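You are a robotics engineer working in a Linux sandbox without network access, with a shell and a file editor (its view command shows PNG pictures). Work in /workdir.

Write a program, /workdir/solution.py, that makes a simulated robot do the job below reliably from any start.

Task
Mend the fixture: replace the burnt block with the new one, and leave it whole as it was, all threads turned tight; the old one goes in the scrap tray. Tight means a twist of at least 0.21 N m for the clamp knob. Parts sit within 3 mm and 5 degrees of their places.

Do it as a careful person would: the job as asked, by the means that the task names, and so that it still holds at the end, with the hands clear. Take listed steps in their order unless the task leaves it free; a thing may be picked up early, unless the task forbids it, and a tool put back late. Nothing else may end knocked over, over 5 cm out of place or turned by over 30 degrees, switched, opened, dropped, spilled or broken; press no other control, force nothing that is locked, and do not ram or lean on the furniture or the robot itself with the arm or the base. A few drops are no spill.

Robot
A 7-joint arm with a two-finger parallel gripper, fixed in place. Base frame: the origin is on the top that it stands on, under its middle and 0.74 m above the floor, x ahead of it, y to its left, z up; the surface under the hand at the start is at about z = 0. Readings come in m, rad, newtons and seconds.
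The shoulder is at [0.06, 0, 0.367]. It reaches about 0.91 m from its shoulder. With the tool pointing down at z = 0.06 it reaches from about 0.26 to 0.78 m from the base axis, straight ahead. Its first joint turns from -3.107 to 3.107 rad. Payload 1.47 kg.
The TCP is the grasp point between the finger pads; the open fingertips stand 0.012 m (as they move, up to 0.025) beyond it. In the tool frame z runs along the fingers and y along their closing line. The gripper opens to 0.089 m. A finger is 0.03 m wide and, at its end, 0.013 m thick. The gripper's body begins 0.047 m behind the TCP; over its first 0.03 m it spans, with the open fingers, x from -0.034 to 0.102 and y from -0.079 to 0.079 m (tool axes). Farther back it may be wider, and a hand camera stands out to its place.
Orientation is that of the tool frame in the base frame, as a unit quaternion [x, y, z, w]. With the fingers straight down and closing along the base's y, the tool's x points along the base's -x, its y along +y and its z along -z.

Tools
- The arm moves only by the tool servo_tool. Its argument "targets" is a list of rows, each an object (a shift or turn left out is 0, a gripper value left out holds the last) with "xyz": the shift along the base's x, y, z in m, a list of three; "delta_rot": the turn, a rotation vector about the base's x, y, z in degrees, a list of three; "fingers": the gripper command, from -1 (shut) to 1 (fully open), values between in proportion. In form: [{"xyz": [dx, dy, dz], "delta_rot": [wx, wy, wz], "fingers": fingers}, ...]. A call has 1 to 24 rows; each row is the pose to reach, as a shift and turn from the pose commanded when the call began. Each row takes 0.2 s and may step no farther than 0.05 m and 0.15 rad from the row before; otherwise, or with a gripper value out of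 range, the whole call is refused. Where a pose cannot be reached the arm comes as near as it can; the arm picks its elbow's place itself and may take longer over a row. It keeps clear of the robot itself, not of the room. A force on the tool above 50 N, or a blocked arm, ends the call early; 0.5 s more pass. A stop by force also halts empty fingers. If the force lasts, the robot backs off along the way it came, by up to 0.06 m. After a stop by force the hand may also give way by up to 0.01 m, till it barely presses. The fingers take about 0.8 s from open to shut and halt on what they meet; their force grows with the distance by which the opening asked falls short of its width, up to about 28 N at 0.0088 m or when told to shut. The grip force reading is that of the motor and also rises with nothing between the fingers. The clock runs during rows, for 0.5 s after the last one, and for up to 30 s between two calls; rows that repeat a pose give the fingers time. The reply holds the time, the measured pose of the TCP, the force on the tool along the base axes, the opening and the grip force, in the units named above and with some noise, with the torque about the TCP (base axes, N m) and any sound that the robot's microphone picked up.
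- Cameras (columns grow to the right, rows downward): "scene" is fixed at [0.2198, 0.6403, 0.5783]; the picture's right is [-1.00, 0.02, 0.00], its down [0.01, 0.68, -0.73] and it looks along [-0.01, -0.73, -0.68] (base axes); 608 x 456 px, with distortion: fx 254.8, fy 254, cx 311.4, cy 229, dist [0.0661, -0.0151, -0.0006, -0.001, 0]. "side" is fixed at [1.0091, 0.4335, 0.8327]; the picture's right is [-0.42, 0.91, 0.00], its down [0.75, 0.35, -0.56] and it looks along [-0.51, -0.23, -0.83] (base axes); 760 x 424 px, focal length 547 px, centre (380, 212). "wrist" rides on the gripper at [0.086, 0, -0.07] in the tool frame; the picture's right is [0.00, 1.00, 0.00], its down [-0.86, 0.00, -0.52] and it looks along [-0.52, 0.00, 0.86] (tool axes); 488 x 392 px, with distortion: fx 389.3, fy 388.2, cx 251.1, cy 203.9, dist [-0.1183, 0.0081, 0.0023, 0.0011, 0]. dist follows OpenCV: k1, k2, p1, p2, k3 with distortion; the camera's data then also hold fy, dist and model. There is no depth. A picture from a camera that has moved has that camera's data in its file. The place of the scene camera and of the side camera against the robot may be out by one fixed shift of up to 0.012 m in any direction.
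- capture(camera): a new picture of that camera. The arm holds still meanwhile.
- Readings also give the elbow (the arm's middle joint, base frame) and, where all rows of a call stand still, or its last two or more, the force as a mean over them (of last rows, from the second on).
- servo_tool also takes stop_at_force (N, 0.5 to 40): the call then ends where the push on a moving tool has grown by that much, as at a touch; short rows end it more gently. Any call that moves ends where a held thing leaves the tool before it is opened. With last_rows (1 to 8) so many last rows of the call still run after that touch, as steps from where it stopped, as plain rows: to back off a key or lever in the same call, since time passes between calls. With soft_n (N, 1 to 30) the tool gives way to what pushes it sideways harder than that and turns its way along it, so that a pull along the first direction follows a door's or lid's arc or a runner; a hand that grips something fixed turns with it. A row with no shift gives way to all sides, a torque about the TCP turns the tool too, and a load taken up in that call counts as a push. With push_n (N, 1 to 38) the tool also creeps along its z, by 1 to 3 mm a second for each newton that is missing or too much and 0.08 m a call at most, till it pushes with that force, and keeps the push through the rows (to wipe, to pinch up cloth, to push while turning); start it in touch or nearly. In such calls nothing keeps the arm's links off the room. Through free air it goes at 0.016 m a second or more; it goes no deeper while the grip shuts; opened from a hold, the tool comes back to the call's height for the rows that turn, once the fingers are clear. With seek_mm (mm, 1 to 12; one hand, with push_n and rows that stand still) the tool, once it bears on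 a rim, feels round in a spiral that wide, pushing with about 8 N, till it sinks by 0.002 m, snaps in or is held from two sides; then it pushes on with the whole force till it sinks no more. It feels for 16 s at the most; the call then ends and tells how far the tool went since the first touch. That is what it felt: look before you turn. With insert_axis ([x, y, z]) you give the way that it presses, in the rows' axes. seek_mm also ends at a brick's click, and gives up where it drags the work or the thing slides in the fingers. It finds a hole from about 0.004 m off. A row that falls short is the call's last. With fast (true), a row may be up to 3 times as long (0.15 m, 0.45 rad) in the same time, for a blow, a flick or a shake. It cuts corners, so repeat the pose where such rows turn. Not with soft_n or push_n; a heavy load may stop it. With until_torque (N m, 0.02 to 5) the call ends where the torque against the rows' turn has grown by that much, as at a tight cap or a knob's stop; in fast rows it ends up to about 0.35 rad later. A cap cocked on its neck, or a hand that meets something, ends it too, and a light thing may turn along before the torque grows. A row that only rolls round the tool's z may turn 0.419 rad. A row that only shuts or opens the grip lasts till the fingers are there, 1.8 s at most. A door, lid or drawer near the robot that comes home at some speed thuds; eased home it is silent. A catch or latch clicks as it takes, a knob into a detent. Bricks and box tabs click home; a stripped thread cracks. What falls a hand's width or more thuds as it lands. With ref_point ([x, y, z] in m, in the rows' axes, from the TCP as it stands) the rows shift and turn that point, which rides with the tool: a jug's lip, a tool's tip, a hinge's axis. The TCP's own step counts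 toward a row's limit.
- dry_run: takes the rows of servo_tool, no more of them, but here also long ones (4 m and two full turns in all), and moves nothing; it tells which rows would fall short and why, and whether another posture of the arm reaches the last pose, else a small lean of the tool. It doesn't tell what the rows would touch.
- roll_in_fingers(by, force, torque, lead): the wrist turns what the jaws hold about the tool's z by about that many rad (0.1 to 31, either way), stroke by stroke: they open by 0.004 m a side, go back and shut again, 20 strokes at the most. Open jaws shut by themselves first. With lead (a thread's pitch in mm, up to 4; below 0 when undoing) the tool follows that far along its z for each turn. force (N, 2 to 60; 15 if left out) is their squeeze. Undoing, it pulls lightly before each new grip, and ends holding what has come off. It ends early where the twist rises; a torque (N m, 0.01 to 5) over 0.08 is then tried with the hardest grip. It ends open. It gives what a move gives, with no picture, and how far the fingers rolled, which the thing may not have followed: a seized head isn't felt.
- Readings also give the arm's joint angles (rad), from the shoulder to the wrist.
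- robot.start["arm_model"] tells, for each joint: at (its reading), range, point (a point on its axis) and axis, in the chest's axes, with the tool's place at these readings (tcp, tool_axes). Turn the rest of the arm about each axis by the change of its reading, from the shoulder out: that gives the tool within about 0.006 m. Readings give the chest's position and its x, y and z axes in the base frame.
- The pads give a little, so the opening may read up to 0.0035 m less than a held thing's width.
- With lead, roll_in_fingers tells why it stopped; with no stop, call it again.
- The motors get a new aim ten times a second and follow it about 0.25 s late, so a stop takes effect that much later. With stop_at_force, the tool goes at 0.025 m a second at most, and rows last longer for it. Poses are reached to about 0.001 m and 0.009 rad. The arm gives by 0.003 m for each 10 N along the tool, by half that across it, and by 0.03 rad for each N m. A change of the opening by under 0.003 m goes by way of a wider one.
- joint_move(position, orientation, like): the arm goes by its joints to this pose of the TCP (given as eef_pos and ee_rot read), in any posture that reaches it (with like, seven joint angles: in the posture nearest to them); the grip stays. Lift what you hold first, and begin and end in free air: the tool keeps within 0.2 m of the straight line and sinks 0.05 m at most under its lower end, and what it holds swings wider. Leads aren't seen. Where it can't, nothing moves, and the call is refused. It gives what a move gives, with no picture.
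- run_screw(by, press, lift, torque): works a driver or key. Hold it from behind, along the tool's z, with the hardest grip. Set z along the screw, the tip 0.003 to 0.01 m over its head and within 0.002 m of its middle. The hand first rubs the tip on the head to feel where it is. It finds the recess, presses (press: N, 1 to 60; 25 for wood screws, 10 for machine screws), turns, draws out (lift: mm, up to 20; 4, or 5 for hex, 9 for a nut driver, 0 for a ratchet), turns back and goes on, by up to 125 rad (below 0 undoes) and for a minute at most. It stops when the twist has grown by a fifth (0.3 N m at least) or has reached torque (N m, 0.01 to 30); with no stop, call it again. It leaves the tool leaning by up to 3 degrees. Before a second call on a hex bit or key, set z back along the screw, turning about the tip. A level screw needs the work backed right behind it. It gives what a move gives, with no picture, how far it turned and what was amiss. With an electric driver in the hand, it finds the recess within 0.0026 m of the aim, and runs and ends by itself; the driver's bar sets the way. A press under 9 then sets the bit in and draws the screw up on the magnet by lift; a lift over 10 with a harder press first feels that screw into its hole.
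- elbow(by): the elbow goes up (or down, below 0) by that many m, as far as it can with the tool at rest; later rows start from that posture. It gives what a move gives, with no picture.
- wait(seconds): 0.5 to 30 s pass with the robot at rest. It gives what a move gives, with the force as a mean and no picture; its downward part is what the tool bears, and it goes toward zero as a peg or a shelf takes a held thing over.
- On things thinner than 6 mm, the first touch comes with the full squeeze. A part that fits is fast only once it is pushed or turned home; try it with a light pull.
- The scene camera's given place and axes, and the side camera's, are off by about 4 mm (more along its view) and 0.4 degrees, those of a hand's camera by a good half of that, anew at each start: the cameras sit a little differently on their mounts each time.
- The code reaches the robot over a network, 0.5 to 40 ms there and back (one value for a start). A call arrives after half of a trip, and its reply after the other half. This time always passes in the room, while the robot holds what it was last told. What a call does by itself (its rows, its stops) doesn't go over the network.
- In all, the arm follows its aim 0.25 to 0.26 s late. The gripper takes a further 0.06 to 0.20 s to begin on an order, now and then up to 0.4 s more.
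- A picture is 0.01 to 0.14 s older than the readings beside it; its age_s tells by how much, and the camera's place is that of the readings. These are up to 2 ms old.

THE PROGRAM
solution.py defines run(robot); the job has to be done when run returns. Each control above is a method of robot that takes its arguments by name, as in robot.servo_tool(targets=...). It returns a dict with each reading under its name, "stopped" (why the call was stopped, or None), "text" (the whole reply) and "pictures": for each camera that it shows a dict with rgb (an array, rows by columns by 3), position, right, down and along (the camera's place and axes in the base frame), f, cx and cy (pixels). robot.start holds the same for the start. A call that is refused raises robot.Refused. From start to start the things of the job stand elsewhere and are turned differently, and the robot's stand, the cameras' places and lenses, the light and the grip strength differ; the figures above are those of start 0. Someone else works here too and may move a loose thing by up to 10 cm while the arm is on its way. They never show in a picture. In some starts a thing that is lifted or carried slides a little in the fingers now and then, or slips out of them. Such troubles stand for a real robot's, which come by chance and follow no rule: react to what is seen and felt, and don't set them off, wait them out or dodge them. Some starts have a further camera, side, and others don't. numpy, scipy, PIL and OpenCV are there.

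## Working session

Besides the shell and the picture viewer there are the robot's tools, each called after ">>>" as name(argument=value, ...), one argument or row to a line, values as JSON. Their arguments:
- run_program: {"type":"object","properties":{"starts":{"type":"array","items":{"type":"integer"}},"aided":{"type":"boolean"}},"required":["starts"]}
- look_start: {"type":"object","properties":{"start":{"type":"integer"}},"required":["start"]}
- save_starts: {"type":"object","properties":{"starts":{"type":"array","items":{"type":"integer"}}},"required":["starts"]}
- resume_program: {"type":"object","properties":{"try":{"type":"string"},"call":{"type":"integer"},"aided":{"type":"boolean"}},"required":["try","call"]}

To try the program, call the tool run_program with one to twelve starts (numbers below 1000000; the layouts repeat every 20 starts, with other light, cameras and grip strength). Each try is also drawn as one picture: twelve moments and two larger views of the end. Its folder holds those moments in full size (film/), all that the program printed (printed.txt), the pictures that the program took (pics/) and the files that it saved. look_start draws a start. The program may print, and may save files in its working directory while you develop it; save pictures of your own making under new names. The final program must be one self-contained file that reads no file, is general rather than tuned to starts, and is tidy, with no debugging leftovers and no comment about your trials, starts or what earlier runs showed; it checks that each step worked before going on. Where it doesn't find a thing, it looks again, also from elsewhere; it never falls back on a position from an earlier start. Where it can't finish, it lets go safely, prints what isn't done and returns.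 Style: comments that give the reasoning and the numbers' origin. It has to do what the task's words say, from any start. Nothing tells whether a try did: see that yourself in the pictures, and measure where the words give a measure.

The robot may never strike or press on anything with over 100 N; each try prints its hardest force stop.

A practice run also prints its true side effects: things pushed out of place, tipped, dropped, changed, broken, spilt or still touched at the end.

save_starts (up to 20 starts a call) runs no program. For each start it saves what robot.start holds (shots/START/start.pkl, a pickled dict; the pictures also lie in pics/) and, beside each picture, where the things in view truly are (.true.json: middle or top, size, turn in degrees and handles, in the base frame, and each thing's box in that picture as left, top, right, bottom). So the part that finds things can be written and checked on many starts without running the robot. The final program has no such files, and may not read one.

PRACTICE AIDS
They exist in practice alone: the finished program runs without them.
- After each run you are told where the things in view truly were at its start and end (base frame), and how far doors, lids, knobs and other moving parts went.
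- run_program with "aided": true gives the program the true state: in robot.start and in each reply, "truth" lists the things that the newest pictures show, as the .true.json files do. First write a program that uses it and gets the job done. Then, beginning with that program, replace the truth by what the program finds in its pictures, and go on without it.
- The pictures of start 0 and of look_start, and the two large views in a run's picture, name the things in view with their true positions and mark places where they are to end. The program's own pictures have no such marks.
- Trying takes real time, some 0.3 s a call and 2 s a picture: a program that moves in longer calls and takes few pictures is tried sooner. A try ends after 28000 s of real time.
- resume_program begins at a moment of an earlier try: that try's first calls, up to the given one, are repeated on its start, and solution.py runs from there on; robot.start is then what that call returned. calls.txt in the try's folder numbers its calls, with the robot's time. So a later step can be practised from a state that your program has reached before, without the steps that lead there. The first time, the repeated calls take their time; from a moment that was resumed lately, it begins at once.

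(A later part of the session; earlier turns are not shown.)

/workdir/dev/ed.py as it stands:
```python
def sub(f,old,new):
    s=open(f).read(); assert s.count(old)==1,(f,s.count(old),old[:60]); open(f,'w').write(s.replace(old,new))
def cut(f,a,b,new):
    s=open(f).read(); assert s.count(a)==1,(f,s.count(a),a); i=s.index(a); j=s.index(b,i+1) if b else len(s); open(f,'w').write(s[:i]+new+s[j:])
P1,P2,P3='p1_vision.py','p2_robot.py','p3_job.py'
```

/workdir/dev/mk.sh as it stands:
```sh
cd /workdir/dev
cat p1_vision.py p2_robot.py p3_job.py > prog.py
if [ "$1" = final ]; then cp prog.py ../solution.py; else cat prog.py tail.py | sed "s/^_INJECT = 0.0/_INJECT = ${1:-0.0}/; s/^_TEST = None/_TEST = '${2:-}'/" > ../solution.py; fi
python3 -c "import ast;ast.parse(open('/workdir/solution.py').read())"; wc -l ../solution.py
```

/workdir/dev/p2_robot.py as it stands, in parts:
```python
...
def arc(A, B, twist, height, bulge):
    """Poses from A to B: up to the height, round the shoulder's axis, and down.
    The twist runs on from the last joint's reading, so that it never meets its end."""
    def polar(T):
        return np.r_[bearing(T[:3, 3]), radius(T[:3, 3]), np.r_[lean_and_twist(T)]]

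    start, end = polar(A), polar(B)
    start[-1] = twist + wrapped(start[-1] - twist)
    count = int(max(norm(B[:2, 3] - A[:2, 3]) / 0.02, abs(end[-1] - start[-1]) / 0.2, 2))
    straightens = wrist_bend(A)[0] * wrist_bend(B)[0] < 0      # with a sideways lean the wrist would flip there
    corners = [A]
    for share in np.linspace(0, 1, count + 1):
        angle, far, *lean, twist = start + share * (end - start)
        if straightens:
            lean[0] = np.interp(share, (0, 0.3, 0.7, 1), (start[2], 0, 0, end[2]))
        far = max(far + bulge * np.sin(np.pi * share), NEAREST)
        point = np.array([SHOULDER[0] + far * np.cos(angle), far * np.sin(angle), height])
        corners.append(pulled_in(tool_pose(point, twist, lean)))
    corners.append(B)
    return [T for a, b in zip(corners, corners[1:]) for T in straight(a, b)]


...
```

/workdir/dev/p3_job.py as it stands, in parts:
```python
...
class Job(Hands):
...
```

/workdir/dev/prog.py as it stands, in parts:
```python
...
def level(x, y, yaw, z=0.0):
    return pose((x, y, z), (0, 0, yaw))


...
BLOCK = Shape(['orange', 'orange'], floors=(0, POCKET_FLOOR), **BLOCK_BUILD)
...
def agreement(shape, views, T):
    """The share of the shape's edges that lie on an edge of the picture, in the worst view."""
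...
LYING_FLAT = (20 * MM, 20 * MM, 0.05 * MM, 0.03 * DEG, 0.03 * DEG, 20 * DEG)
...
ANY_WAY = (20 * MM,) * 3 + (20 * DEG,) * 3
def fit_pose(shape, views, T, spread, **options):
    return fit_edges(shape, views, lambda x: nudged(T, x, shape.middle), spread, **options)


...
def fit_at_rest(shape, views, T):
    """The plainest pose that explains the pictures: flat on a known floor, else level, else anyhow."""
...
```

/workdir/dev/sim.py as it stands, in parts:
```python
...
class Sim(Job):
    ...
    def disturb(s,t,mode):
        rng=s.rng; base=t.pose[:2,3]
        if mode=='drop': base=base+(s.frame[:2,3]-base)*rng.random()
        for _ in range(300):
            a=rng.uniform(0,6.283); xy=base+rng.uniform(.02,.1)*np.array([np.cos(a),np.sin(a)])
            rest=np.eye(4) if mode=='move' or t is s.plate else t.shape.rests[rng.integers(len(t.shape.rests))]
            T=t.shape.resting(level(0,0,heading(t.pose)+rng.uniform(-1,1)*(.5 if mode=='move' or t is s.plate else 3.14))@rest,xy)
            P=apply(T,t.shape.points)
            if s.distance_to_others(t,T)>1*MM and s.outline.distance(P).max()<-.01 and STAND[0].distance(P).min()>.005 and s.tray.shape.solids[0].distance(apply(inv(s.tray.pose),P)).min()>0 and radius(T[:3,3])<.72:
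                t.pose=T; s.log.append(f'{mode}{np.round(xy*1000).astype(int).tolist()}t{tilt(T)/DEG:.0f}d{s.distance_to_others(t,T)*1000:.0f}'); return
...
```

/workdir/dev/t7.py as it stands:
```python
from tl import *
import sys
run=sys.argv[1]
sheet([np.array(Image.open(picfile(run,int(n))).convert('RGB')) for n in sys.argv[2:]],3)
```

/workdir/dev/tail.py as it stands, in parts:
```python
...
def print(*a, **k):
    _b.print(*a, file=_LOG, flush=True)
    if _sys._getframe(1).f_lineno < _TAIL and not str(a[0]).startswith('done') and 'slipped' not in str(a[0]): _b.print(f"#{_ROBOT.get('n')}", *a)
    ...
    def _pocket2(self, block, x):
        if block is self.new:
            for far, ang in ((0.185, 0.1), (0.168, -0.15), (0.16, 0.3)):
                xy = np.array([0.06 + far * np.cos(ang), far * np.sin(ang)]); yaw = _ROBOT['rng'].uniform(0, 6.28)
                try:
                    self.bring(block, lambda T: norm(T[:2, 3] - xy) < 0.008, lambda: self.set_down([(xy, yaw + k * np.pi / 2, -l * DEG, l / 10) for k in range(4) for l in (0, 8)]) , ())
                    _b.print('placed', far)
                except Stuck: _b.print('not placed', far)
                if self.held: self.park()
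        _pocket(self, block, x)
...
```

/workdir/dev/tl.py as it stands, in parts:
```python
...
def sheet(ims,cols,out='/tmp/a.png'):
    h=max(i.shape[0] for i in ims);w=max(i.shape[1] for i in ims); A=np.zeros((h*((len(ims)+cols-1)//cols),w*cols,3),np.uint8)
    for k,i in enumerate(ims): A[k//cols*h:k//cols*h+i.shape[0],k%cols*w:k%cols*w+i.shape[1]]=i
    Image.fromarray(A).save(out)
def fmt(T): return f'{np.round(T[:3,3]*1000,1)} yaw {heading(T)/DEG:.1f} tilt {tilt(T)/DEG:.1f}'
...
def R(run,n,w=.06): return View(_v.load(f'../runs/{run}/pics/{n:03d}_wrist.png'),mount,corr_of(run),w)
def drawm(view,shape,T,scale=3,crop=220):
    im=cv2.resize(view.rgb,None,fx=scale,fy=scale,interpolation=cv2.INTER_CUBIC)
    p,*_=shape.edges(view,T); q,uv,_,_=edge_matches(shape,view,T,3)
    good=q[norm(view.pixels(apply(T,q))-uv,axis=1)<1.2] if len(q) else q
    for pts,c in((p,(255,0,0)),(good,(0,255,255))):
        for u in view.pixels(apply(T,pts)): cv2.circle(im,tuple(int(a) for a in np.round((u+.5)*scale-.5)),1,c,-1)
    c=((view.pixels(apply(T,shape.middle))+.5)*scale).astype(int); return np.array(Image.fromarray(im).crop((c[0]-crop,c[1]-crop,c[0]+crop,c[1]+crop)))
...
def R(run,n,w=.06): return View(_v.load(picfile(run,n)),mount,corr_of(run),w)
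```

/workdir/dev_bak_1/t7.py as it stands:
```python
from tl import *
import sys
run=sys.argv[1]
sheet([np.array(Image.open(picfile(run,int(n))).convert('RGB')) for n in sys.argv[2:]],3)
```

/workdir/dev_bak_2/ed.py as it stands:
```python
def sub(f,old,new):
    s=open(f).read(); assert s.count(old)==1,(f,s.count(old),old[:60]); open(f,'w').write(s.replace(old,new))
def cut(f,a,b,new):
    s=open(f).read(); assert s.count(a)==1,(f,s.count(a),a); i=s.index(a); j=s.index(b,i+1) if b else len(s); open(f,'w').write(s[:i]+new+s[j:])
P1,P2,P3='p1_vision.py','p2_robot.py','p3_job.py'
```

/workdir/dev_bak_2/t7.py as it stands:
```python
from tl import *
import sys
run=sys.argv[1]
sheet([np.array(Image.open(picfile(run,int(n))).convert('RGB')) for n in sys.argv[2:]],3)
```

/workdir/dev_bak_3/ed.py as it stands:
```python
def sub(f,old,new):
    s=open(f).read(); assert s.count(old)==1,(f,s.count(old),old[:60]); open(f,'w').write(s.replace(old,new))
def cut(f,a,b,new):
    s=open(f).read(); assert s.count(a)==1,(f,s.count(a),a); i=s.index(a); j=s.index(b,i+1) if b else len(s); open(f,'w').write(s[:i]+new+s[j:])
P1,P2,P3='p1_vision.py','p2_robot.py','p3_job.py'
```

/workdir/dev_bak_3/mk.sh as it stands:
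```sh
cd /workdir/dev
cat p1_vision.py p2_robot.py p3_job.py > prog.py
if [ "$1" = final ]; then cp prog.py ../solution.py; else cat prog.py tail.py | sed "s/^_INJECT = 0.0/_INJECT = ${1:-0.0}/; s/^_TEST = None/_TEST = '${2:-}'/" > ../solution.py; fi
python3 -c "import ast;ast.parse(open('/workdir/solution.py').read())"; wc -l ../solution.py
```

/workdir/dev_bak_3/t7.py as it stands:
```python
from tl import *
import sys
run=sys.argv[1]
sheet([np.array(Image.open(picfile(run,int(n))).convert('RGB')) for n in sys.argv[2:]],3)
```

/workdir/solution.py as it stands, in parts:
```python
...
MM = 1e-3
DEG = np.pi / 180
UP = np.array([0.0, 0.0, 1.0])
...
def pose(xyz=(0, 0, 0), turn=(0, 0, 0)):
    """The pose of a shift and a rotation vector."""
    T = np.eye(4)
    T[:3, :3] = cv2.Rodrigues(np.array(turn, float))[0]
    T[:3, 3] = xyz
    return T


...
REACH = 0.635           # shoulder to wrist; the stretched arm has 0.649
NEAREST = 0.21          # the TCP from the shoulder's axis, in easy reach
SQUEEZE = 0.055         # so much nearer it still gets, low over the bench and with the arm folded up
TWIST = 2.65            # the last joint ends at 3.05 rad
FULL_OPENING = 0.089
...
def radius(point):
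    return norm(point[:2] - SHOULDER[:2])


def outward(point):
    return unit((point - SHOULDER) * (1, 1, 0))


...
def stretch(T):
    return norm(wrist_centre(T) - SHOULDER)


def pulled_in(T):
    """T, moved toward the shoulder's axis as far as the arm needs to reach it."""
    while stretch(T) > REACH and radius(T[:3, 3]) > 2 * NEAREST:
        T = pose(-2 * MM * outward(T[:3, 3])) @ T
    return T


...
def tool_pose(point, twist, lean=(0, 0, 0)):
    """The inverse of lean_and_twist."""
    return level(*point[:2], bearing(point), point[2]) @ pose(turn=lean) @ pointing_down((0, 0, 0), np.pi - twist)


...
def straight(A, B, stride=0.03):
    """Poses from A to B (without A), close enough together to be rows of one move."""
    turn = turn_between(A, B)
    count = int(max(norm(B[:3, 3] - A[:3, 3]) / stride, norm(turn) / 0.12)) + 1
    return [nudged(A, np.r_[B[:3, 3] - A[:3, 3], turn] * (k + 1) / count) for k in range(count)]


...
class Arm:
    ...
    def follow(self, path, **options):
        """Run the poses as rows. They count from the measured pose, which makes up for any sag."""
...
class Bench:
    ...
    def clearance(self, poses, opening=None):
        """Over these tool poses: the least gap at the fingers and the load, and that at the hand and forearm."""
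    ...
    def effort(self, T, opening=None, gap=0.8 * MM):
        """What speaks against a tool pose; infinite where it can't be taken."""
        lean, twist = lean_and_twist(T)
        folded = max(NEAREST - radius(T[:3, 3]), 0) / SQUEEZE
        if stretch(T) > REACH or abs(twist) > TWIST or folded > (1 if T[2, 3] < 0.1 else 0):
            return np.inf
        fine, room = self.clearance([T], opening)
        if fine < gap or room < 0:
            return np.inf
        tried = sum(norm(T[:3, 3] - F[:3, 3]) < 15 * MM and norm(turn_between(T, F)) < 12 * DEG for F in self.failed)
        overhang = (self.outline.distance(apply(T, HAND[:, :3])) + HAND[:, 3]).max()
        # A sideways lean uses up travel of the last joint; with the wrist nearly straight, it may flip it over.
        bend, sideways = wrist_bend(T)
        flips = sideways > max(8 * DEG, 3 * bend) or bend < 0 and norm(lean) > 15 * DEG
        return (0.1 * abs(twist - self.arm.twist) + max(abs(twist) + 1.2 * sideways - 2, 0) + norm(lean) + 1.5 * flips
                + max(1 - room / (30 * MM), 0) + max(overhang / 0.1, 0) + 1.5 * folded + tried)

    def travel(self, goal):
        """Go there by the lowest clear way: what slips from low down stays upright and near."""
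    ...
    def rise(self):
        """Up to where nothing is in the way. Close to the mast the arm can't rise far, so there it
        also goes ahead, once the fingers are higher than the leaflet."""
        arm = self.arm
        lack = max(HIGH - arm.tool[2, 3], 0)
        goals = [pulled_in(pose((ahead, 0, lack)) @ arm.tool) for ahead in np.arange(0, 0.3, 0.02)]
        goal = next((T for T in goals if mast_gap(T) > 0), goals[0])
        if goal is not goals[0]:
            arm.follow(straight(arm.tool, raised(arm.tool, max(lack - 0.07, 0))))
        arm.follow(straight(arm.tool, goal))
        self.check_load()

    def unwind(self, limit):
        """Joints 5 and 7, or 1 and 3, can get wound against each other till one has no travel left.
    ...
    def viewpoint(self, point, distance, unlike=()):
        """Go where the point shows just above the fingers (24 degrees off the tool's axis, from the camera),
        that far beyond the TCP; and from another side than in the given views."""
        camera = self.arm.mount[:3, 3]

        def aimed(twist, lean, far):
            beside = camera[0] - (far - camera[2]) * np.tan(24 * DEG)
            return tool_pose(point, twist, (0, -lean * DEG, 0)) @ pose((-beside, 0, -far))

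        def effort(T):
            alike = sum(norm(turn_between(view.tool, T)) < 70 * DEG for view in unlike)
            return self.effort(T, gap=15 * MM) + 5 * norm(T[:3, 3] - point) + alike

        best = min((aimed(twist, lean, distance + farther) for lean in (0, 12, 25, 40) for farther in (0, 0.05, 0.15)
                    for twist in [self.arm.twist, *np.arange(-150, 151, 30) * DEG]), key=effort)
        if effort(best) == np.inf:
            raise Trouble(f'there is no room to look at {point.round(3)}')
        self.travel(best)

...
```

>>> resume_program(
  try="031_start15",
  call=140,
)

```text
start 15: the program ran to its end; ended at 374 s after 0 calls; force stops 0; side effects: none; picture: runs/032_start15/film.png
truly, at the start (base frame, m): block middle [0.409, 0.197, 0.026], turned 45.0 degrees; block middle [0.505, 0.058, 0.01], turned 44.0 degrees; guide plate middle [0.445, 0.233, 0.036], turned 45.0 degrees; clamp knob middle [0.445, 0.233, 0.057], turned 45.0 degrees; burnt block middle [0.482, 0.27, 0.026], turned 45.0 degrees; scrap top [0.653, 0.365, 0.004], turned 19.0 degrees; scrap tray middle [0.653, 0.365, 0.014], turned 19.0 degrees; fixture leaflet middle [0.326, 0.505, 0.133], turned 45.0 degrees; exchange stand middle [0.187, 0.206, 0.005], turned 48.0 degrees
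truly, at the end (base frame, m): block middle [0.409, 0.197, 0.026], turned 45.0 degrees; block middle [0.245, 0.02, 0.01], turned -35.0 degrees; guide plate middle [0.463, 0.399, 0.006], turned 45.0 degrees; clamp knob middle [0.36, 0.311, 0.015], turned 30.0 degrees; burnt block middle [0.653, 0.367, 0.014], turned 19.0 degrees; scrap top [0.653, 0.365, 0.004], turned 19.0 degrees; exchange stand middle [0.187, 0.206, 0.005], turned 48.0 degrees
[0.2471, 0.0288, 0.1255] [0.983, -0.181, 0.004, -0.004] [-1.028, 0.056, 1.227, 2.724, 3.011, -0.391, -2.457] [0.1187, -0.0024, 0.66] clock: 374.1
eef_pos: [0.2471, 0.0288, 0.1255]
ee_rot: [0.983, -0.181, 0.004, -0.004]
force: [-0.1, -0.2, -0.1]
wrist_torque: [0.0, 0.01, -0.01]
width: 0.0599
grasp_force: 0.0
joint angles: [-1.028, 0.056, 1.227, 2.724, 3.011, -0.391, -2.457]
elbow: [0.1187, -0.0024, 0.66]
out of reach, approached a
```

```bash
cd /workdir/dev; cat > /tmp/e5.py <<'EOF'
import sys,re; sys.path.insert(0,'.')
from ed import *
sub(P2,"""NEAREST = 0.21          # the TCP from the shoulder's axis, in easy reach
SQUEEZE = 0.055         # so much nearer it still gets, low over the bench and with the arm folded up
""","""FOLDED = 0.16           # the same, with the elbow 0.1 rad from its end
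NEAREST = 0.21          # the TCP from the shoulder's axis; only low down can leaning fingers get nearer
""")
sub(P2,"""        folded = max(NEAREST - radius(T[:3, 3]), 0) / SQUEEZE
        if stretch(T) > REACH or abs(twist) > TWIST or folded > (1 if T[2, 3] < 0.1 else 0):
""","""        if not FOLDED < stretch(T) < REACH or abs(twist) > TWIST or (radius(T[:3, 3]) < NEAREST and T[2, 3] > 0.1):
""")
sub(P2," + 1.5 * folded + tried)"," + tried)")
sub(P2,'''def pulled_in(T):
    """T, moved toward the shoulder's axis as far as the arm needs to reach it."""
    while stretch(T) > REACH and radius(T[:3, 3]) > 2 * NEAREST:
        T = pose(-2 * MM * outward(T[:3, 3])) @ T
    return T
''','''def in_reach(T):
    """T, moved toward the shoulder's axis or away from it as far as the arm needs."""
    while stretch(T) > REACH and radius(T[:3, 3]) > 2 * NEAREST:
        T = pose(-2 * MM * outward(T[:3, 3])) @ T
    while stretch(T) < FOLDED:
        T = pose(2 * MM * outward(T[:3, 3])) @ T
    return T
''')
for f in (P2,P3,'tail.py'):
    s=open(f).read(); open(f,'w').write(s.replace('pulled_in','in_reach'))
sub(P2,"""        best = min((aimed(twist, lean, distance + farther) for lean in (0, 12, 25, 40) for farther in (0, 0.05, 0.15)
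""","""        leans = (0, 12, 25, 40) if radius(point) > 0.3 else (0, 12, -15, -30)       # degrees outward
        best = min((aimed(twist, lean, distance + farther) for lean in leans for farther in (0, 0.05, 0.15)
""")
sub(P2,'''        """Up to where nothing is in the way. Close to the mast the arm can't rise far, so there it
        also goes ahead, once the fingers are higher than the leaflet."""
        arm = self.arm
''','''        """Up to where nothing is in the way. Close to its column the arm first goes outward; close to
        the mast it can't rise far, so there it also goes ahead, once the fingers are higher than the leaflet."""
        arm = self.arm
        point = arm.tool[:3, 3]
        if radius(point) < 0.28 and point[2] < 0.25:
            way_out = straight(arm.tool, pose((0.3 - radius(point)) * outward(point) + 0.04 * UP) @ arm.tool)
            if min(self.clearance(way_out)) > 0:
                arm.follow(way_out)
''')
EOF
python3 /tmp/e5.py; cd ..; bash dev/mk.sh final; cat >> solution.py <<'EOF'

def run(robot):
    robot.start['pictures'] = robot.capture(camera='wrist')['pictures']
    robot.start['pictures'].update(robot.capture(camera='scene')['pictures'])
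    job = Job(robot); arm = job.arm
    print(arm.reply['eef_pos'], arm.joints)
    job.unwind(2)
    print(arm.reply['eef_pos'], arm.joints)
    for r, lean in ((0.19, 15), (0.17, 15), (0.17, 25), (0.15, 25), (0.14, 35)):
      for tw, side in ((0, 0), (1.5, 0), (-2.3, 0), (0.8, 0.7), (-0.8, -0.7)):
        l = np.array([np.sin(side), np.cos(side), 0]) * lean * DEG
        T = tool_pose(np.array([0.06 + r * np.cos(.3), -r * np.sin(.3), 0.045]), tw, l)
        e = job.effort(T)
        if e == np.inf: print(r, lean, tw, side, 'refused', round(stretch(T), 3)); continue
        try:
            job.travel(T); j = arm.joints
            job.travel(tool_pose(np.array([0.42, 0.0, 0.1]), 0)); print(r, lean, tw, side, round(stretch(T), 3), j, 'back', arm.joints[2], arm.joints[4])
        except Trouble as t:
            print(r, lean, tw, side, t, arm.joints); job.unwind(0.7)
EOF
```

```text
1693 ../solution.py
```

>>> resume_program(
  try="031_start15",
  call=140,
)

```text
start 15: the program ran to its end; ended at 508 s after 45 calls; force stops 0; side effects: none; picture: runs/033_start15/film.png
truly, at the start (base frame, m): block middle [0.409, 0.197, 0.026], turned 45.0 degrees; block middle [0.505, 0.058, 0.01], turned 44.0 degrees; guide plate middle [0.445, 0.233, 0.036], turned 45.0 degrees; clamp knob middle [0.445, 0.233, 0.057], turned 45.0 degrees; burnt block middle [0.482, 0.27, 0.026], turned 45.0 degrees; scrap top [0.653, 0.365, 0.004], turned 19.0 degrees; scrap tray middle [0.653, 0.365, 0.014], turned 19.0 degrees; fixture leaflet middle [0.326, 0.505, 0.133], turned 45.0 degrees; exchange stand middle [0.187, 0.206, 0.005], turned 48.0 degrees
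truly, at the end (base frame, m): block middle [0.409, 0.197, 0.026], turned 45.0 degrees; block middle [0.245, 0.02, 0.01], turned -35.0 degrees; guide plate middle [0.463, 0.399, 0.006], turned 45.0 degrees; clamp knob middle [0.36, 0.311, 0.015], turned 30.0 degrees; burnt block middle [0.653, 0.367, 0.014], turned 19.0 degrees; scrap top [0.653, 0.365, 0.004], turned 19.0 degrees; exchange stand middle [0.187, 0.206, 0.005], turned 48.0 degrees; scrap tray middle [0.653, 0.365, 0.014], turned 19.0 degrees
[0.2471, 0.0288, 0.1255] [-1.028, 0.056, 1.227, 2.724, 3.011, -0.391, -2.457]
[0.3741, 0.2625, 0.3695] [0.621, -0.222, 0.07, 2.15, 0.014, 1.218, 0.504]
0.19 15 0 0 the hand did not get to [ 0.242 -0.056  0.045]: no way there is clear [0.621, -0.222, 0.07, 2.15, 0.014, 1.218, 0.504]
0.19 15 1.5 0 the hand did not get to [ 0.242 -0.056  0.045]: no way there is clear [0.621, -0.222, 0.07, 2.15, 0.014, 1.218, 0.504]
0.19 15 -2.3 0 the hand did not get to [ 0.242 -0.056  0.045]: no way there is clear [0.621, -0.222, 0.07, 2.15, 0.014, 1.218, 0.504]
0.19 15 0.8 0.7 the hand did not get to [ 0.242 -0.056  0.045]: no way there is clear [0.621, -0.222, 0.07, 2.15, 0.014, 1.218, 0.504]
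0.19 15 -0.8 -0.7 0.183 [0.48, 0.208, -0.597, 2.998, -0.063, 0.201, -0.555] back -0.614 0.379
0.17 15 0 0 0.173 [0.239, 0.178, -0.391, 3.012, 0.466, 0.251, -0.323] back -0.433 0.246
0.17 15 1.5 0 0.173 [0.281, 0.183, -0.415, 3.009, 0.504, 0.255, 1.15] back -0.506 0.291
0.17 15 -2.3 0 0.173 [0.387, 0.192, -0.497, 3.005, 0.545, 0.269, -2.667] back -0.634 0.391
0.17 15 0.8 0.7 refused 0.166
0.17 15 -0.8 -0.7 0.166 [0.55, 0.197, -0.651, 3.067, -0.068, 0.143, -0.539] back -0.497 0.302
0.17 25 0 0 0.216 [0.257, 0.248, -0.454, 2.876, 0.309, 0.497, -0.213] back -0.367 0.197
0.17 25 1.5 0 0.216 [0.044, 0.244, -0.284, 2.88, 0.195, 0.468, 1.358] back -0.122 0.061
0.17 25 -2.3 0 0.216 [-0.129, 0.23, -0.133, 2.88, 0.096, 0.473, -2.36] back -0.101 0.061
0.17 25 0.8 0.7 0.207 [-0.166, 0.22, -0.218, 2.896, 0.656, 0.489, 0.065] back -0.108 0.047
0.17 25 -0.8 -0.7 0.207 [0.098, 0.223, -0.236, 2.918, -0.417, 0.422, -0.229] back -0.094 0.044
0.15 25 0 0 0.197 [-0.054, 0.213, -0.195, 2.948, 0.147, 0.424, -0.099] back -0.098 0.044
0.15 25 1.5 0 refused 0.197
0.15 25 -2.3 0 refused 0.197
0.15 25 0.8 0.7 refused 0.19
0.15 25 -0.8 -0.7 0.19 [0.176, 0.202, -0.286, 2.979, -0.421, 0.379, -0.195] back -0.148 0.08
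0.14 35 0 0 refused 0.232
0.14 35 1.5 0 refused 0.232
0.14 35 -2.3 0 refused 0.232
0.14 35 0.8 0.7 refused 0.227
0.14 35 -0.8 -0.7 refused 0.227
```

```bash
cd /workdir/dev; cat > /tmp/e6.py <<'EOF'
import sys,re; sys.path.insert(0,'.')
from ed import *
sub(P2,"""    corners = [A]
""","""    nearest = np.interp(height, (0.1, 0.3), (NEAREST, NEAREST + 0.06))      # higher up, the hand is beside the column
    corners = [A]
""")
sub(P2,"far = max(far + bulge * np.sin(np.pi * share), NEAREST)","far = max(far + bulge * np.sin(np.pi * share), nearest)")
sub('sim.py',"and radius(T[:3,3])<.72:","and .15<radius(T[:3,3])<.72:")
EOF
python3 /tmp/e6.py; cd ..; bash dev/mk.sh; cd dev;  export OMP_NUM_THREADS=1 OPENBLAS_NUM_THREADS=1; (time python3 sim.py move 0 12 10 50 110 55 | cut -c1-260) > /tmp/sim1.txt 2>&1; cat /tmp/sim1.txt;  nohup python3 sim.py move 20 25 > /tmp/sim2.txt 2>&1 &
```

```text
1829 ../solution.py
4 starts [(('knob off', 0), 48), (('plate off', 1), 48), (('scrap', 1), 48), (('knob', 1), 48), (('plate', 1), 38), (('new', 1), 32), (('new', 2), 15), (('plate', 2), 10), (('new', 3), 1)]
(10, 3, 'new', True) move[249, 7]t0d102 pick44/15 down[361, 85]t0 pick44/0 down[329, -35]t0 pick30/0 seat

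real	3m39.677s
user	6m35.260s
sys	0m1.330s
```

```bash
cd /workdir/dev; python3 - <<'EOF'
from ed import *
sub('tail.py',"for l in (0, 8)]) , ())","for l in (12, 18)]) , ())")
sub('tail.py',"((0.185, 0.1), (0.168, -0.15), (0.16, 0.3))","((0.19, 0.1), (0.172, -0.15))")
sub('tail.py',"norm(T[:2, 3] - xy) < 0.008","norm(T[:2, 3] - xy) < 0.012")
EOF
cd ..; bash dev/mk.sh 0.0 near
```

```text
1829 ../solution.py
```

>>> run_program(
  starts=[10,15,16],
  aided=true,
)

```text
start 10: the program ran to its end; ended at 489 s after 202 calls; force stops 0; side effects: none; picture: runs/034_start10/film.png
truly, at the start (base frame, m): block middle [0.409, 0.197, 0.026], turned 45.0 degrees; block middle [0.282, 0.056, 0.01], turned -119.0 degrees; guide plate middle [0.445, 0.233, 0.036], turned 45.0 degrees; clamp knob middle [0.445, 0.233, 0.057], turned 45.0 degrees; burnt block middle [0.482, 0.27, 0.026], turned 45.0 degrees; scrap top [0.67, 0.339, 0.004], turned 72.0 degrees; fixture leaflet middle [0.351, 0.521, 0.133], turned 63.0 degrees; exchange stand middle [0.2, 0.144, 0.005], turned 22.0 degrees
truly, at the end (base frame, m): block middle [0.409, 0.197, 0.026], turned 45.0 degrees; block middle [0.482, 0.27, 0.026], turned -135.0 degrees; guide plate middle [0.404, 0.024, 0.006], turned 45.0 degrees; clamp knob middle [0.556, 0.174, 0.015], turned 0.0 degrees; burnt block middle [0.671, 0.337, 0.014], turned 73.0 degrees; scrap top [0.67, 0.339, 0.004], turned 72.0 degrees; fixture leaflet middle [0.351, 0.521, 0.133], turned 63.0 degrees; scrap tray middle [0.67, 0.339, 0.014], turned 72.0 degrees
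placed 0.19
placed 0.172
#201 Stopped: 'Job' object has no attribute 'torque'. Not done: .
cpu 60 calls 202

start 15: the program ran to its end; ended at 442 s after 183 calls; force stops 0; side effects: none; picture: runs/034_start15/film.png
truly, at the start (base frame, m): block middle [0.409, 0.197, 0.026], turned 45.0 degrees; block middle [0.505, 0.058, 0.01], turned 44.0 degrees; guide plate middle [0.445, 0.233, 0.036], turned 45.0 degrees; clamp knob middle [0.445, 0.233, 0.057], turned 45.0 degrees; burnt block middle [0.482, 0.27, 0.026], turned 45.0 degrees; scrap top [0.653, 0.365, 0.004], turned 19.0 degrees; scrap tray middle [0.653, 0.365, 0.014], turned 19.0 degrees; fixture leaflet middle [0.326, 0.505, 0.133], turned 45.0 degrees; exchange stand middle [0.187, 0.206, 0.005], turned 48.0 degrees
truly, at the end (base frame, m): block middle [0.409, 0.196, 0.026], turned 45.0 degrees; block middle [0.482, 0.27, 0.026], turned 45.0 degrees; guide plate middle [0.465, 0.4, 0.006], turned 45.0 degrees; clamp knob middle [0.361, 0.311, 0.015], turned 30.0 degrees; burnt block middle [0.653, 0.365, 0.014], turned 19.0 degrees; scrap top [0.653, 0.365, 0.004], turned 19.0 degrees; fixture leaflet middle [0.326, 0.505, 0.133], turned 45.0 degrees; scrap tray middle [0.653, 0.365, 0.014], turned 19.0 degrees
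placed 0.19
placed 0.172
#182 Stopped: 'Job' object has no attribute 'torque'. Not done: .
cpu 43 calls 183

start 16: the program ran to its end; ended at 1077 s after 376 calls; force stops 0; side effects: none; picture: runs/034_start16/film.png
truly, at the start (base frame, m): block middle [0.428, -0.25, 0.026], turned 0.0 degrees; block middle [0.297, -0.206, 0.01], turned -3.0 degrees; guide plate middle [0.48, -0.25, 0.036], turned 0.0 degrees; clamp knob middle [0.48, -0.25, 0.057], turned 0.0 degrees; burnt block middle [0.532, -0.25, 0.026], turned 0.0 degrees; scrap top [0.685, -0.294, 0.004], turned -1.0 degrees; exchange stand middle [0.195, -0.237, 0.005], turned -32.0 degrees
truly, at the end (base frame, m): block middle [0.428, -0.251, 0.026], turned 0.0 degrees; block middle [0.532, -0.25, 0.026], turned 0.0 degrees; guide plate middle [0.48, -0.379, 0.006], turned 0.0 degrees; clamp knob middle [0.479, -0.14, 0.015], turned -14.0 degrees; burnt block middle [0.684, -0.293, 0.014], turned -1.0 degrees; scrap top [0.685, -0.294, 0.004], turned -1.0 degrees; scrap tray middle [0.685, -0.294, 0.014], turned -1.0 degrees; fixture leaflet middle [0.578, 0.094, 0.133], turned 1.0 degrees
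placed 0.19
#141 the new block is no longer as it was; trying again
#151 the new block is no longer as it was; trying again
#167 the hand did not get to [0.255 0.029 0.048]: no way there is clear; trying again
#176 the new block is no longer as it was; trying again
#187 the new block is no longer as it was; trying again
#196 the new block is no longer as it was; trying again
#205 the new block is no longer as it was; trying again
#214 the new block is no longer as it was; trying again
#223 the new block is no longer as it was; trying again
#232 the new block is no longer as it was; trying again
#241 the new block is no longer as it was; trying again
#250 the new block is no longer as it was; trying again
#260 the new block is no longer as it was; trying again
#269 the new block is no longer as it was; trying again
#304 the new block is no longer as it was; trying again
#313 the new block is no longer as it was; trying again
not placed 0.172
#375 Stopped: 'Job' object has no attribute 'torque'. Not done: .
cpu 287 calls 376
```

```bash
cd /workdir; awk '/done: scrap/{f=1} f' runs/034_start16/log.txt | grep -v "settled\|width" | cut -c1-200 | head -75; cd dev; python3 t7.py 034_start16 $(awk '$1>125 && $1<168 && /capture/{print $1}' ../runs/034_start16/calls.txt | head -12)
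```

```text
done: scrap the burnt block
   #107 at [0.2962, -0.1942, 0.1095] [-0.298, 0.002, -0.387, 2.836, -0.012, 0.304, 0.904] lack 0.001
      like 0.99 edges 0.99 colour 0.95
 #108 recognise1 new block 0.99 [296.5, -205.7, -0.0] yaw -3.2 tilt 0.0 ERR [-0.5, 0.3, -0.0] dyaw -0.2 truetilt 0
   #110 at [0.2952, -0.2048, 0.0544] [-0.471, 0.279, -0.145, 2.77, 0.417, 0.101, -0.97] lack 0.003
      like 0.73 edges 0.73 colour 0.89
 #111 close_on new block [297.1, -206.6, -0.0] yaw -3.4 tilt 0.0 ERR [0.1, -0.6, -0.0] dyaw -0.4 truetilt 0 lean [-0.  0.  0.] twist -0.66 w 0.030
   #122 at [0.2534, 0.0188, 0.0516] [0.593, 0.15, -0.379, 2.99, 0.398, 0.236, 0.71] lack 0.002
      like 0.83 edges 0.83 colour 0.88
 #123 grip new block True [ 0.2  0.9 32.2] pitch 0.7 ERR [-0.7, -1.3, -0.0] dyaw -0.5 truetilt 12
 #125 let_go new block [247.3, 19.1, 3.7] yaw -52.5 tilt 11.5
   #128 at [0.2953, 0.0147, 0.1569] [0.672, -0.305, -0.649, 2.826, -0.258, 0.845, 1.101] lack 0.007
      like 0.71 edges 0.71 colour 0.85
 #130 recognise1 new block 0.72 [248.0, 19.6, -0.0] yaw -50.6 tilt 0.0 ERR [-1.0, 0.6, -0.0] dyaw 0.4 truetilt 0
   #132 at [0.2751, 0.0113, 0.1071] [0.74, -0.138, -0.73, 2.913, -0.208, 0.602, -1.463] lack -0.0
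      like 0.72 edges 0.72 colour 0.92
 #133 recognise1 new block 0.74 [248.6, 17.4, -4.4] yaw -50.8 tilt 0.0 ERR [-0.4, -1.6, -4.4] dyaw 0.2 truetilt 0
 #133 recognise2 new block 0.72 [248.7, 19.8, 0.0] yaw -50.7 tilt 2.1 ERR [-0.1, 1.1, -0.0] dyaw 0.3 truetilt 0
   #134 at [0.2748, 0.0122, 0.1071] [0.731, -0.134, -0.719, 2.911, -0.183, 0.604, -1.375] lack 0.0
      like 0.69 edges 0.69 colour 0.82
 #135 recognise1 new block 0.71 [249.3, 19.8, -0.0] yaw -50.6 tilt 0.0 ERR [0.3, 0.8, -0.0] dyaw 0.4 truetilt 0
   #137 at [0.2945, 0.0143, 0.153] [0.276, -0.239, -0.222, 2.831, -0.086, 0.812, 1.079] lack 0.0
      like 0.89 edges 0.89 colour 0.95
 #138 recognise1 new block 0.89 [245.5, 21.1, -4.0] yaw -50.5 tilt 0.0 ERR [-3.5, 2.1, -4.0] dyaw 0.5 truetilt 0
 #138 recognise2 new block 0.77 [248.7, 19.9, 0.0] yaw -50.3 tilt 0.0 ERR [-0.3, 0.9, 0.0] dyaw 0.7 truetilt 0
   #140 at [0.2578, 0.0096, 0.0564] [0.508, 0.138, -0.424, 2.95, 0.92, 0.347, 0.047] lack -0.0
      like 0.50 edges 0.50 colour 0.83
the new block is no longer as it was; trying again
   #143 at [0.2757, 0.0129, 0.1071] [0.922, -0.164, -0.93, 2.909, -0.267, 0.611, -1.412] lack 0.004
      like 0.71 edges 0.71 colour 0.92
 #145 recognise1 new block 0.72 [248.5, 17.3, -4.3] yaw -50.9 tilt 0.0 ERR [-0.5, -1.7, -4.3] dyaw 0.1 truetilt 0
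   #147 at [0.293, 0.0108, 0.1484] [0.241, -0.23, -0.202, 2.843, -0.075, 0.789, 1.061] lack 0.001
      like 1.00 edges 1.00 colour 0.96
 #148 recognise1 new block 1.00 [244.8, 21.5, -5.3] yaw -50.9 tilt 0.0 ERR [-4.2, 2.5, -5.3] dyaw 0.1 truetilt 0
 #148 recognise2 new block 0.76 [248.7, 20.1, 0.0] yaw -51.1 tilt 0.0 ERR [-0.3, 1.1, 0.0] dyaw -0.1 truetilt 0
   #150 at [0.2572, 0.0093, 0.0573] [0.333, 0.12, -0.265, 2.962, 0.867, 0.326, 0.103] lack -0.002
      like 0.37 edges 0.37 colour 0.84
the new block is no longer as it was; trying again
   #153 at [0.2751, 0.0139, 0.1069] [0.712, -0.133, -0.691, 2.915, -0.178, 0.597, -1.482] lack 0.002
      like 0.74 edges 0.74 colour 0.91
 #154 recognise1 new block 0.74 [248.4, 17.2, -4.2] yaw -50.7 tilt 0.0 ERR [-0.6, -1.8, -4.2] dyaw 0.3 truetilt 0
   #156 at [0.295, 0.0096, 0.1488] [0.244, -0.223, -0.211, 2.836, -0.077, 0.791, 1.065] lack 0.001
 #157 recognise1 new block 0.00 [244.7, 21.6, -6.0] yaw -50.8 tilt 0.0 ERR [-4.3, 2.6, -6.0] dyaw 0.2 truetilt 0
   #158 at [0.3192, -0.0111, 0.2998] [0.276, -0.777, -0.279, 2.738, -0.218, 1.169, 0.579] lack 0.005
   #162 at [0.2722, 0.0126, 0.1071] [0.81, -0.15, -0.805, 2.915, -0.225, 0.613, -1.45] lack 0.001
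      like 0.57 edges 0.57 colour 0.81
 #163 recognise1 new block 0.59 [249.0, 19.9, -0.0] yaw -50.8 tilt 0.0 ERR [0.0, 0.9, -0.0] dyaw 0.2 truetilt 0
   #165 at [0.2937, 0.0138, 0.1531] [0.314, -0.248, -0.265, 2.838, -0.103, 0.81, 1.086] lack 0.003
      like 0.87 edges 0.87 colour 0.95
 #166 recognise1 new block 0.87 [245.9, 20.8, -4.0] yaw -50.3 tilt 0.0 ERR [-3.1, 1.8, -4.0] dyaw 0.7 truetilt 0
 #166 recognise2 new block 0.58 [245.6, 20.9, -4.1] yaw -50.6 tilt 0.0 ERR [-3.4, 1.9, -4.1] dyaw 0.4 truetilt 0
the hand did not get to [0.255 0.029 0.048]: no way there is clear; trying again
   #168 at [0.2902, 0.0161, 0.1492] [0.311, -0.246, -0.257, 2.852, -0.098, 0.792, 1.127] lack -0.002
      like 1.00 edges 1.00 colour 0.96
 #169 recognise1 new block 1.00 [245.2, 21.1, -5.0] yaw -50.7 tilt 0.0 ERR [-3.8, 2.1, -5.0] dyaw 0.3 truetilt 0
   #171 at [0.2734, 0.0131, 0.1016] [0.834, -0.115, -0.819, 2.918, -0.188, 0.574, -1.48] lack 0.0
      like 0.44 edges 0.44 colour 0.65
 #172 recognise1 new block 0.56 [249.0, 19.9, -0.0] yaw -50.8 tilt 0.0 ERR [0.0, 0.9, -0.0] dyaw 0.2 truetilt 0
 #172 recognise2 new block 0.77 [248.7, 19.8, 0.0] yaw -50.9 tilt 0.0 ERR [-0.3, 0.8, 0.0] dyaw 0.1 truetilt 0
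   #175 at [0.2574, 0.0093, 0.0568] [0.438, 0.131, -0.367, 2.953, 0.887, 0.344, 0.082] lack -0.004
      like 0.37 edges 0.37 colour 0.83
the new block is no longer as it was; trying again
   #178 at [0.2751, 0.0121, 0.1065] [0.885, -0.154, -0.89, 2.911, -0.246, 0.606, -1.443] lack 0.004
      like 0.79 edges 0.79 colour 0.91
 #180 recognise1 new block 0.79 [248.5, 17.5, -4.2] yaw -50.8 tilt 0.0 ERR [-0.5, -1.5, -4.2] dyaw 0.2 truetilt 0
   #182 at [0.2929, 0.0116, 0.1494] [0.03, -0.23, 0.031, 2.845, -0.003, 0.789, 1.014] lack 0.003
      like 0.32 edges 0.32 colour 0.78
 #184 recognise1 new block 0.42 [263.0, -1.7, 45.6] yaw -51.2 tilt 90.0 ERR [21.8, -14.4, 35.6] dyaw -0.2 truetilt 0
 #184 recognise2 new block 0.78 [248.7, 20.1, 0.0] yaw -50.7 tilt 0.0 ERR [-0.3, 1.1, 0.0] dyaw 0.3 truetilt 0
   #186 at [0.2581, 0.0093, 0.0564] [0.084, 0.12, -0.04, 2.962, 0.787, 0.312, 0.155] lack 0.0
      like 0.37 edges 0.37 colour 0.83
the new block is no longer as it was; trying again
   #189 at [0.2744, 0.0128, 0.1063] [0.447, -0.11, -0.408, 2.915, -0.098, 0.593, -1.545] lack 0.0
      like 0.70 edges 0.70 colour 0.92
 #190 recognise1 new block 0.78 [248.5, 17.3, -4.1] yaw -51.1 tilt 0.0 ERR [-0.5, -1.7, -4.1] dyaw -0.1 truetilt 0
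```

View /tmp/a.png

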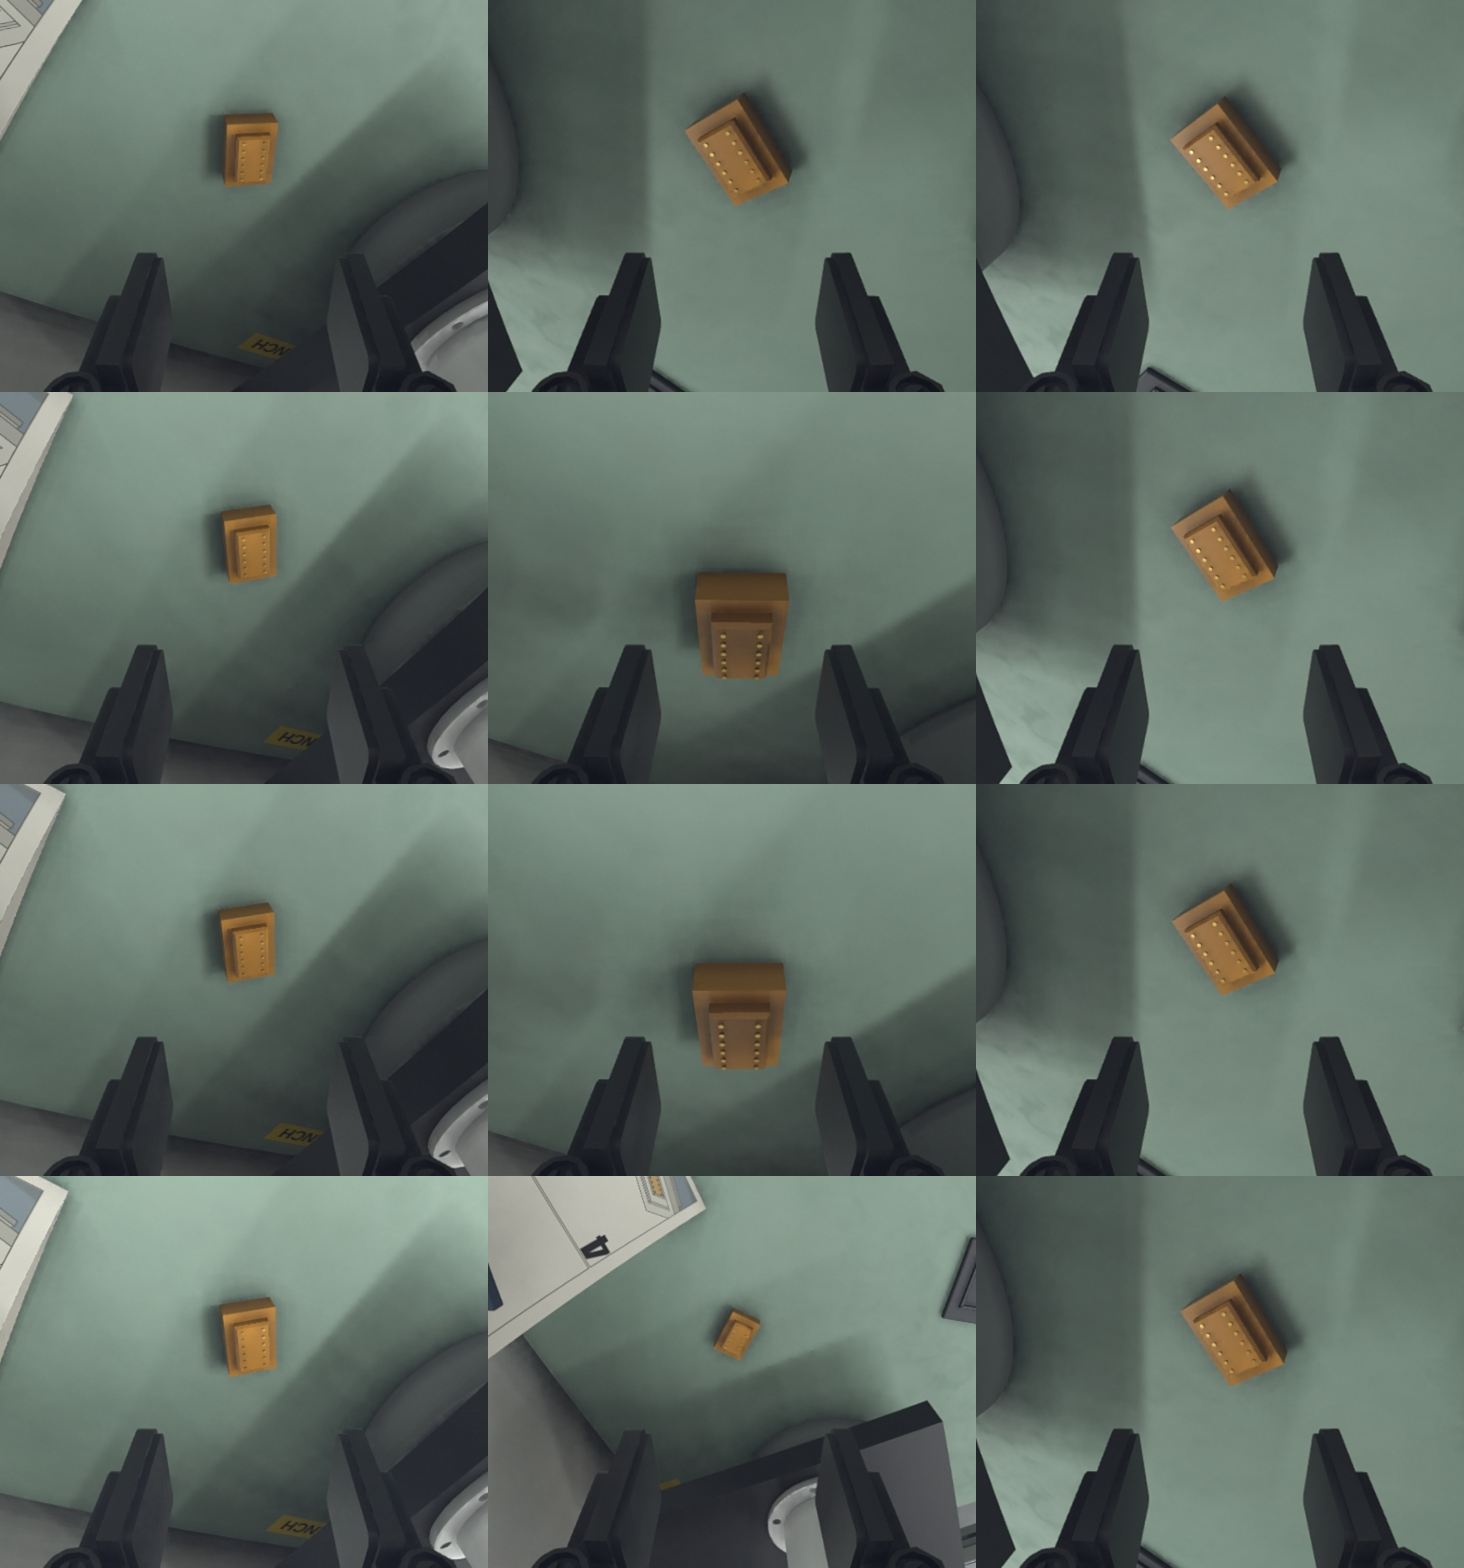

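```bash
cd /workdir/dev; grep "survey: frame" ../runs/034_start16/log.txt; cat > t13.py <<'EOF'
from tl import *
run='034_start16'
T=level(.2487,.0199,-50.7*DEG)
ims=[]
for n,w in((138,.06),(133,.06),(141,.05),(151,.05)):
    v=R(run,n,w); T1=fit_pose(BLOCK,[v],T,LYING_FLAT); T2=fit_pose(BLOCK,[v],T,ANY_WAY)
    print(n,agreement(BLOCK,[v],T),fmt(T1),agreement(BLOCK,[v],T1),fmt(T2),agreement(BLOCK,[v],T2))
    ims.append(drawm(v,BLOCK,T1,4,260))
for n in (141,151):
    V=[R(run,n-8 if n==141 else 145),R(run,n-3),R(run,n,.05)]; T1=fit_at_rest(BLOCK,V,T); print(fmt(T1),[agreement(BLOCK,[v,v],T1) for v in V]); ims.append(drawm(V[2],BLOCK,T1,4,260))
sheet(ims,3)
EOF
python3 t13.py
```

```text
 survey: frame [479.5, -249.8, -0.0] yaw -0.1 tilt 0.0  ERR [-0.5, 0.2, -0.0] dyaw -0.1 truetilt 0 corr [ 1.3 -1.   3.8] [-0.22  0.03  0.03] 
138 0.626984126984127 [248.   19.8  -0. ] yaw -50.6 tilt 0.0 0.7142857142857143 [243.   22.4  -7. ] yaw -51.2 tilt 3.4 0.9504132231404959
133 0.3032258064516129 [249.4  20.2  -0. ] yaw -50.8 tilt 0.0 0.5833333333333334 [248.4  17.   -4.5] yaw -50.7 tilt 2.8 0.8410596026490066
141 0.2336448598130841 [248.1  18.8  -0. ] yaw -50.8 tilt 0.0 0.8558139534883721 [247.6  19.5  -0.5] yaw -50.9 tilt 0.7 0.8591549295774648
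151 0.17289719626168223 [248.2  18.3  -0. ] yaw -50.8 tilt 0.0 0.8551401869158879 [247.5  19.4  -0.8] yaw -50.9 tilt 0.7 0.8632075471698113
[247.9  19.   -0. ] yaw -50.8 tilt 0.0 [np.float64(0.4129032258064516), np.float64(0.873015873015873), np.float64(0.9579439252336449)]
[247.6  19.1  -0. ] yaw -50.8 tilt 0.0 [np.float64(0.3419354838709677), np.float64(0.9609375), np.float64(0.7429906542056075)]
```

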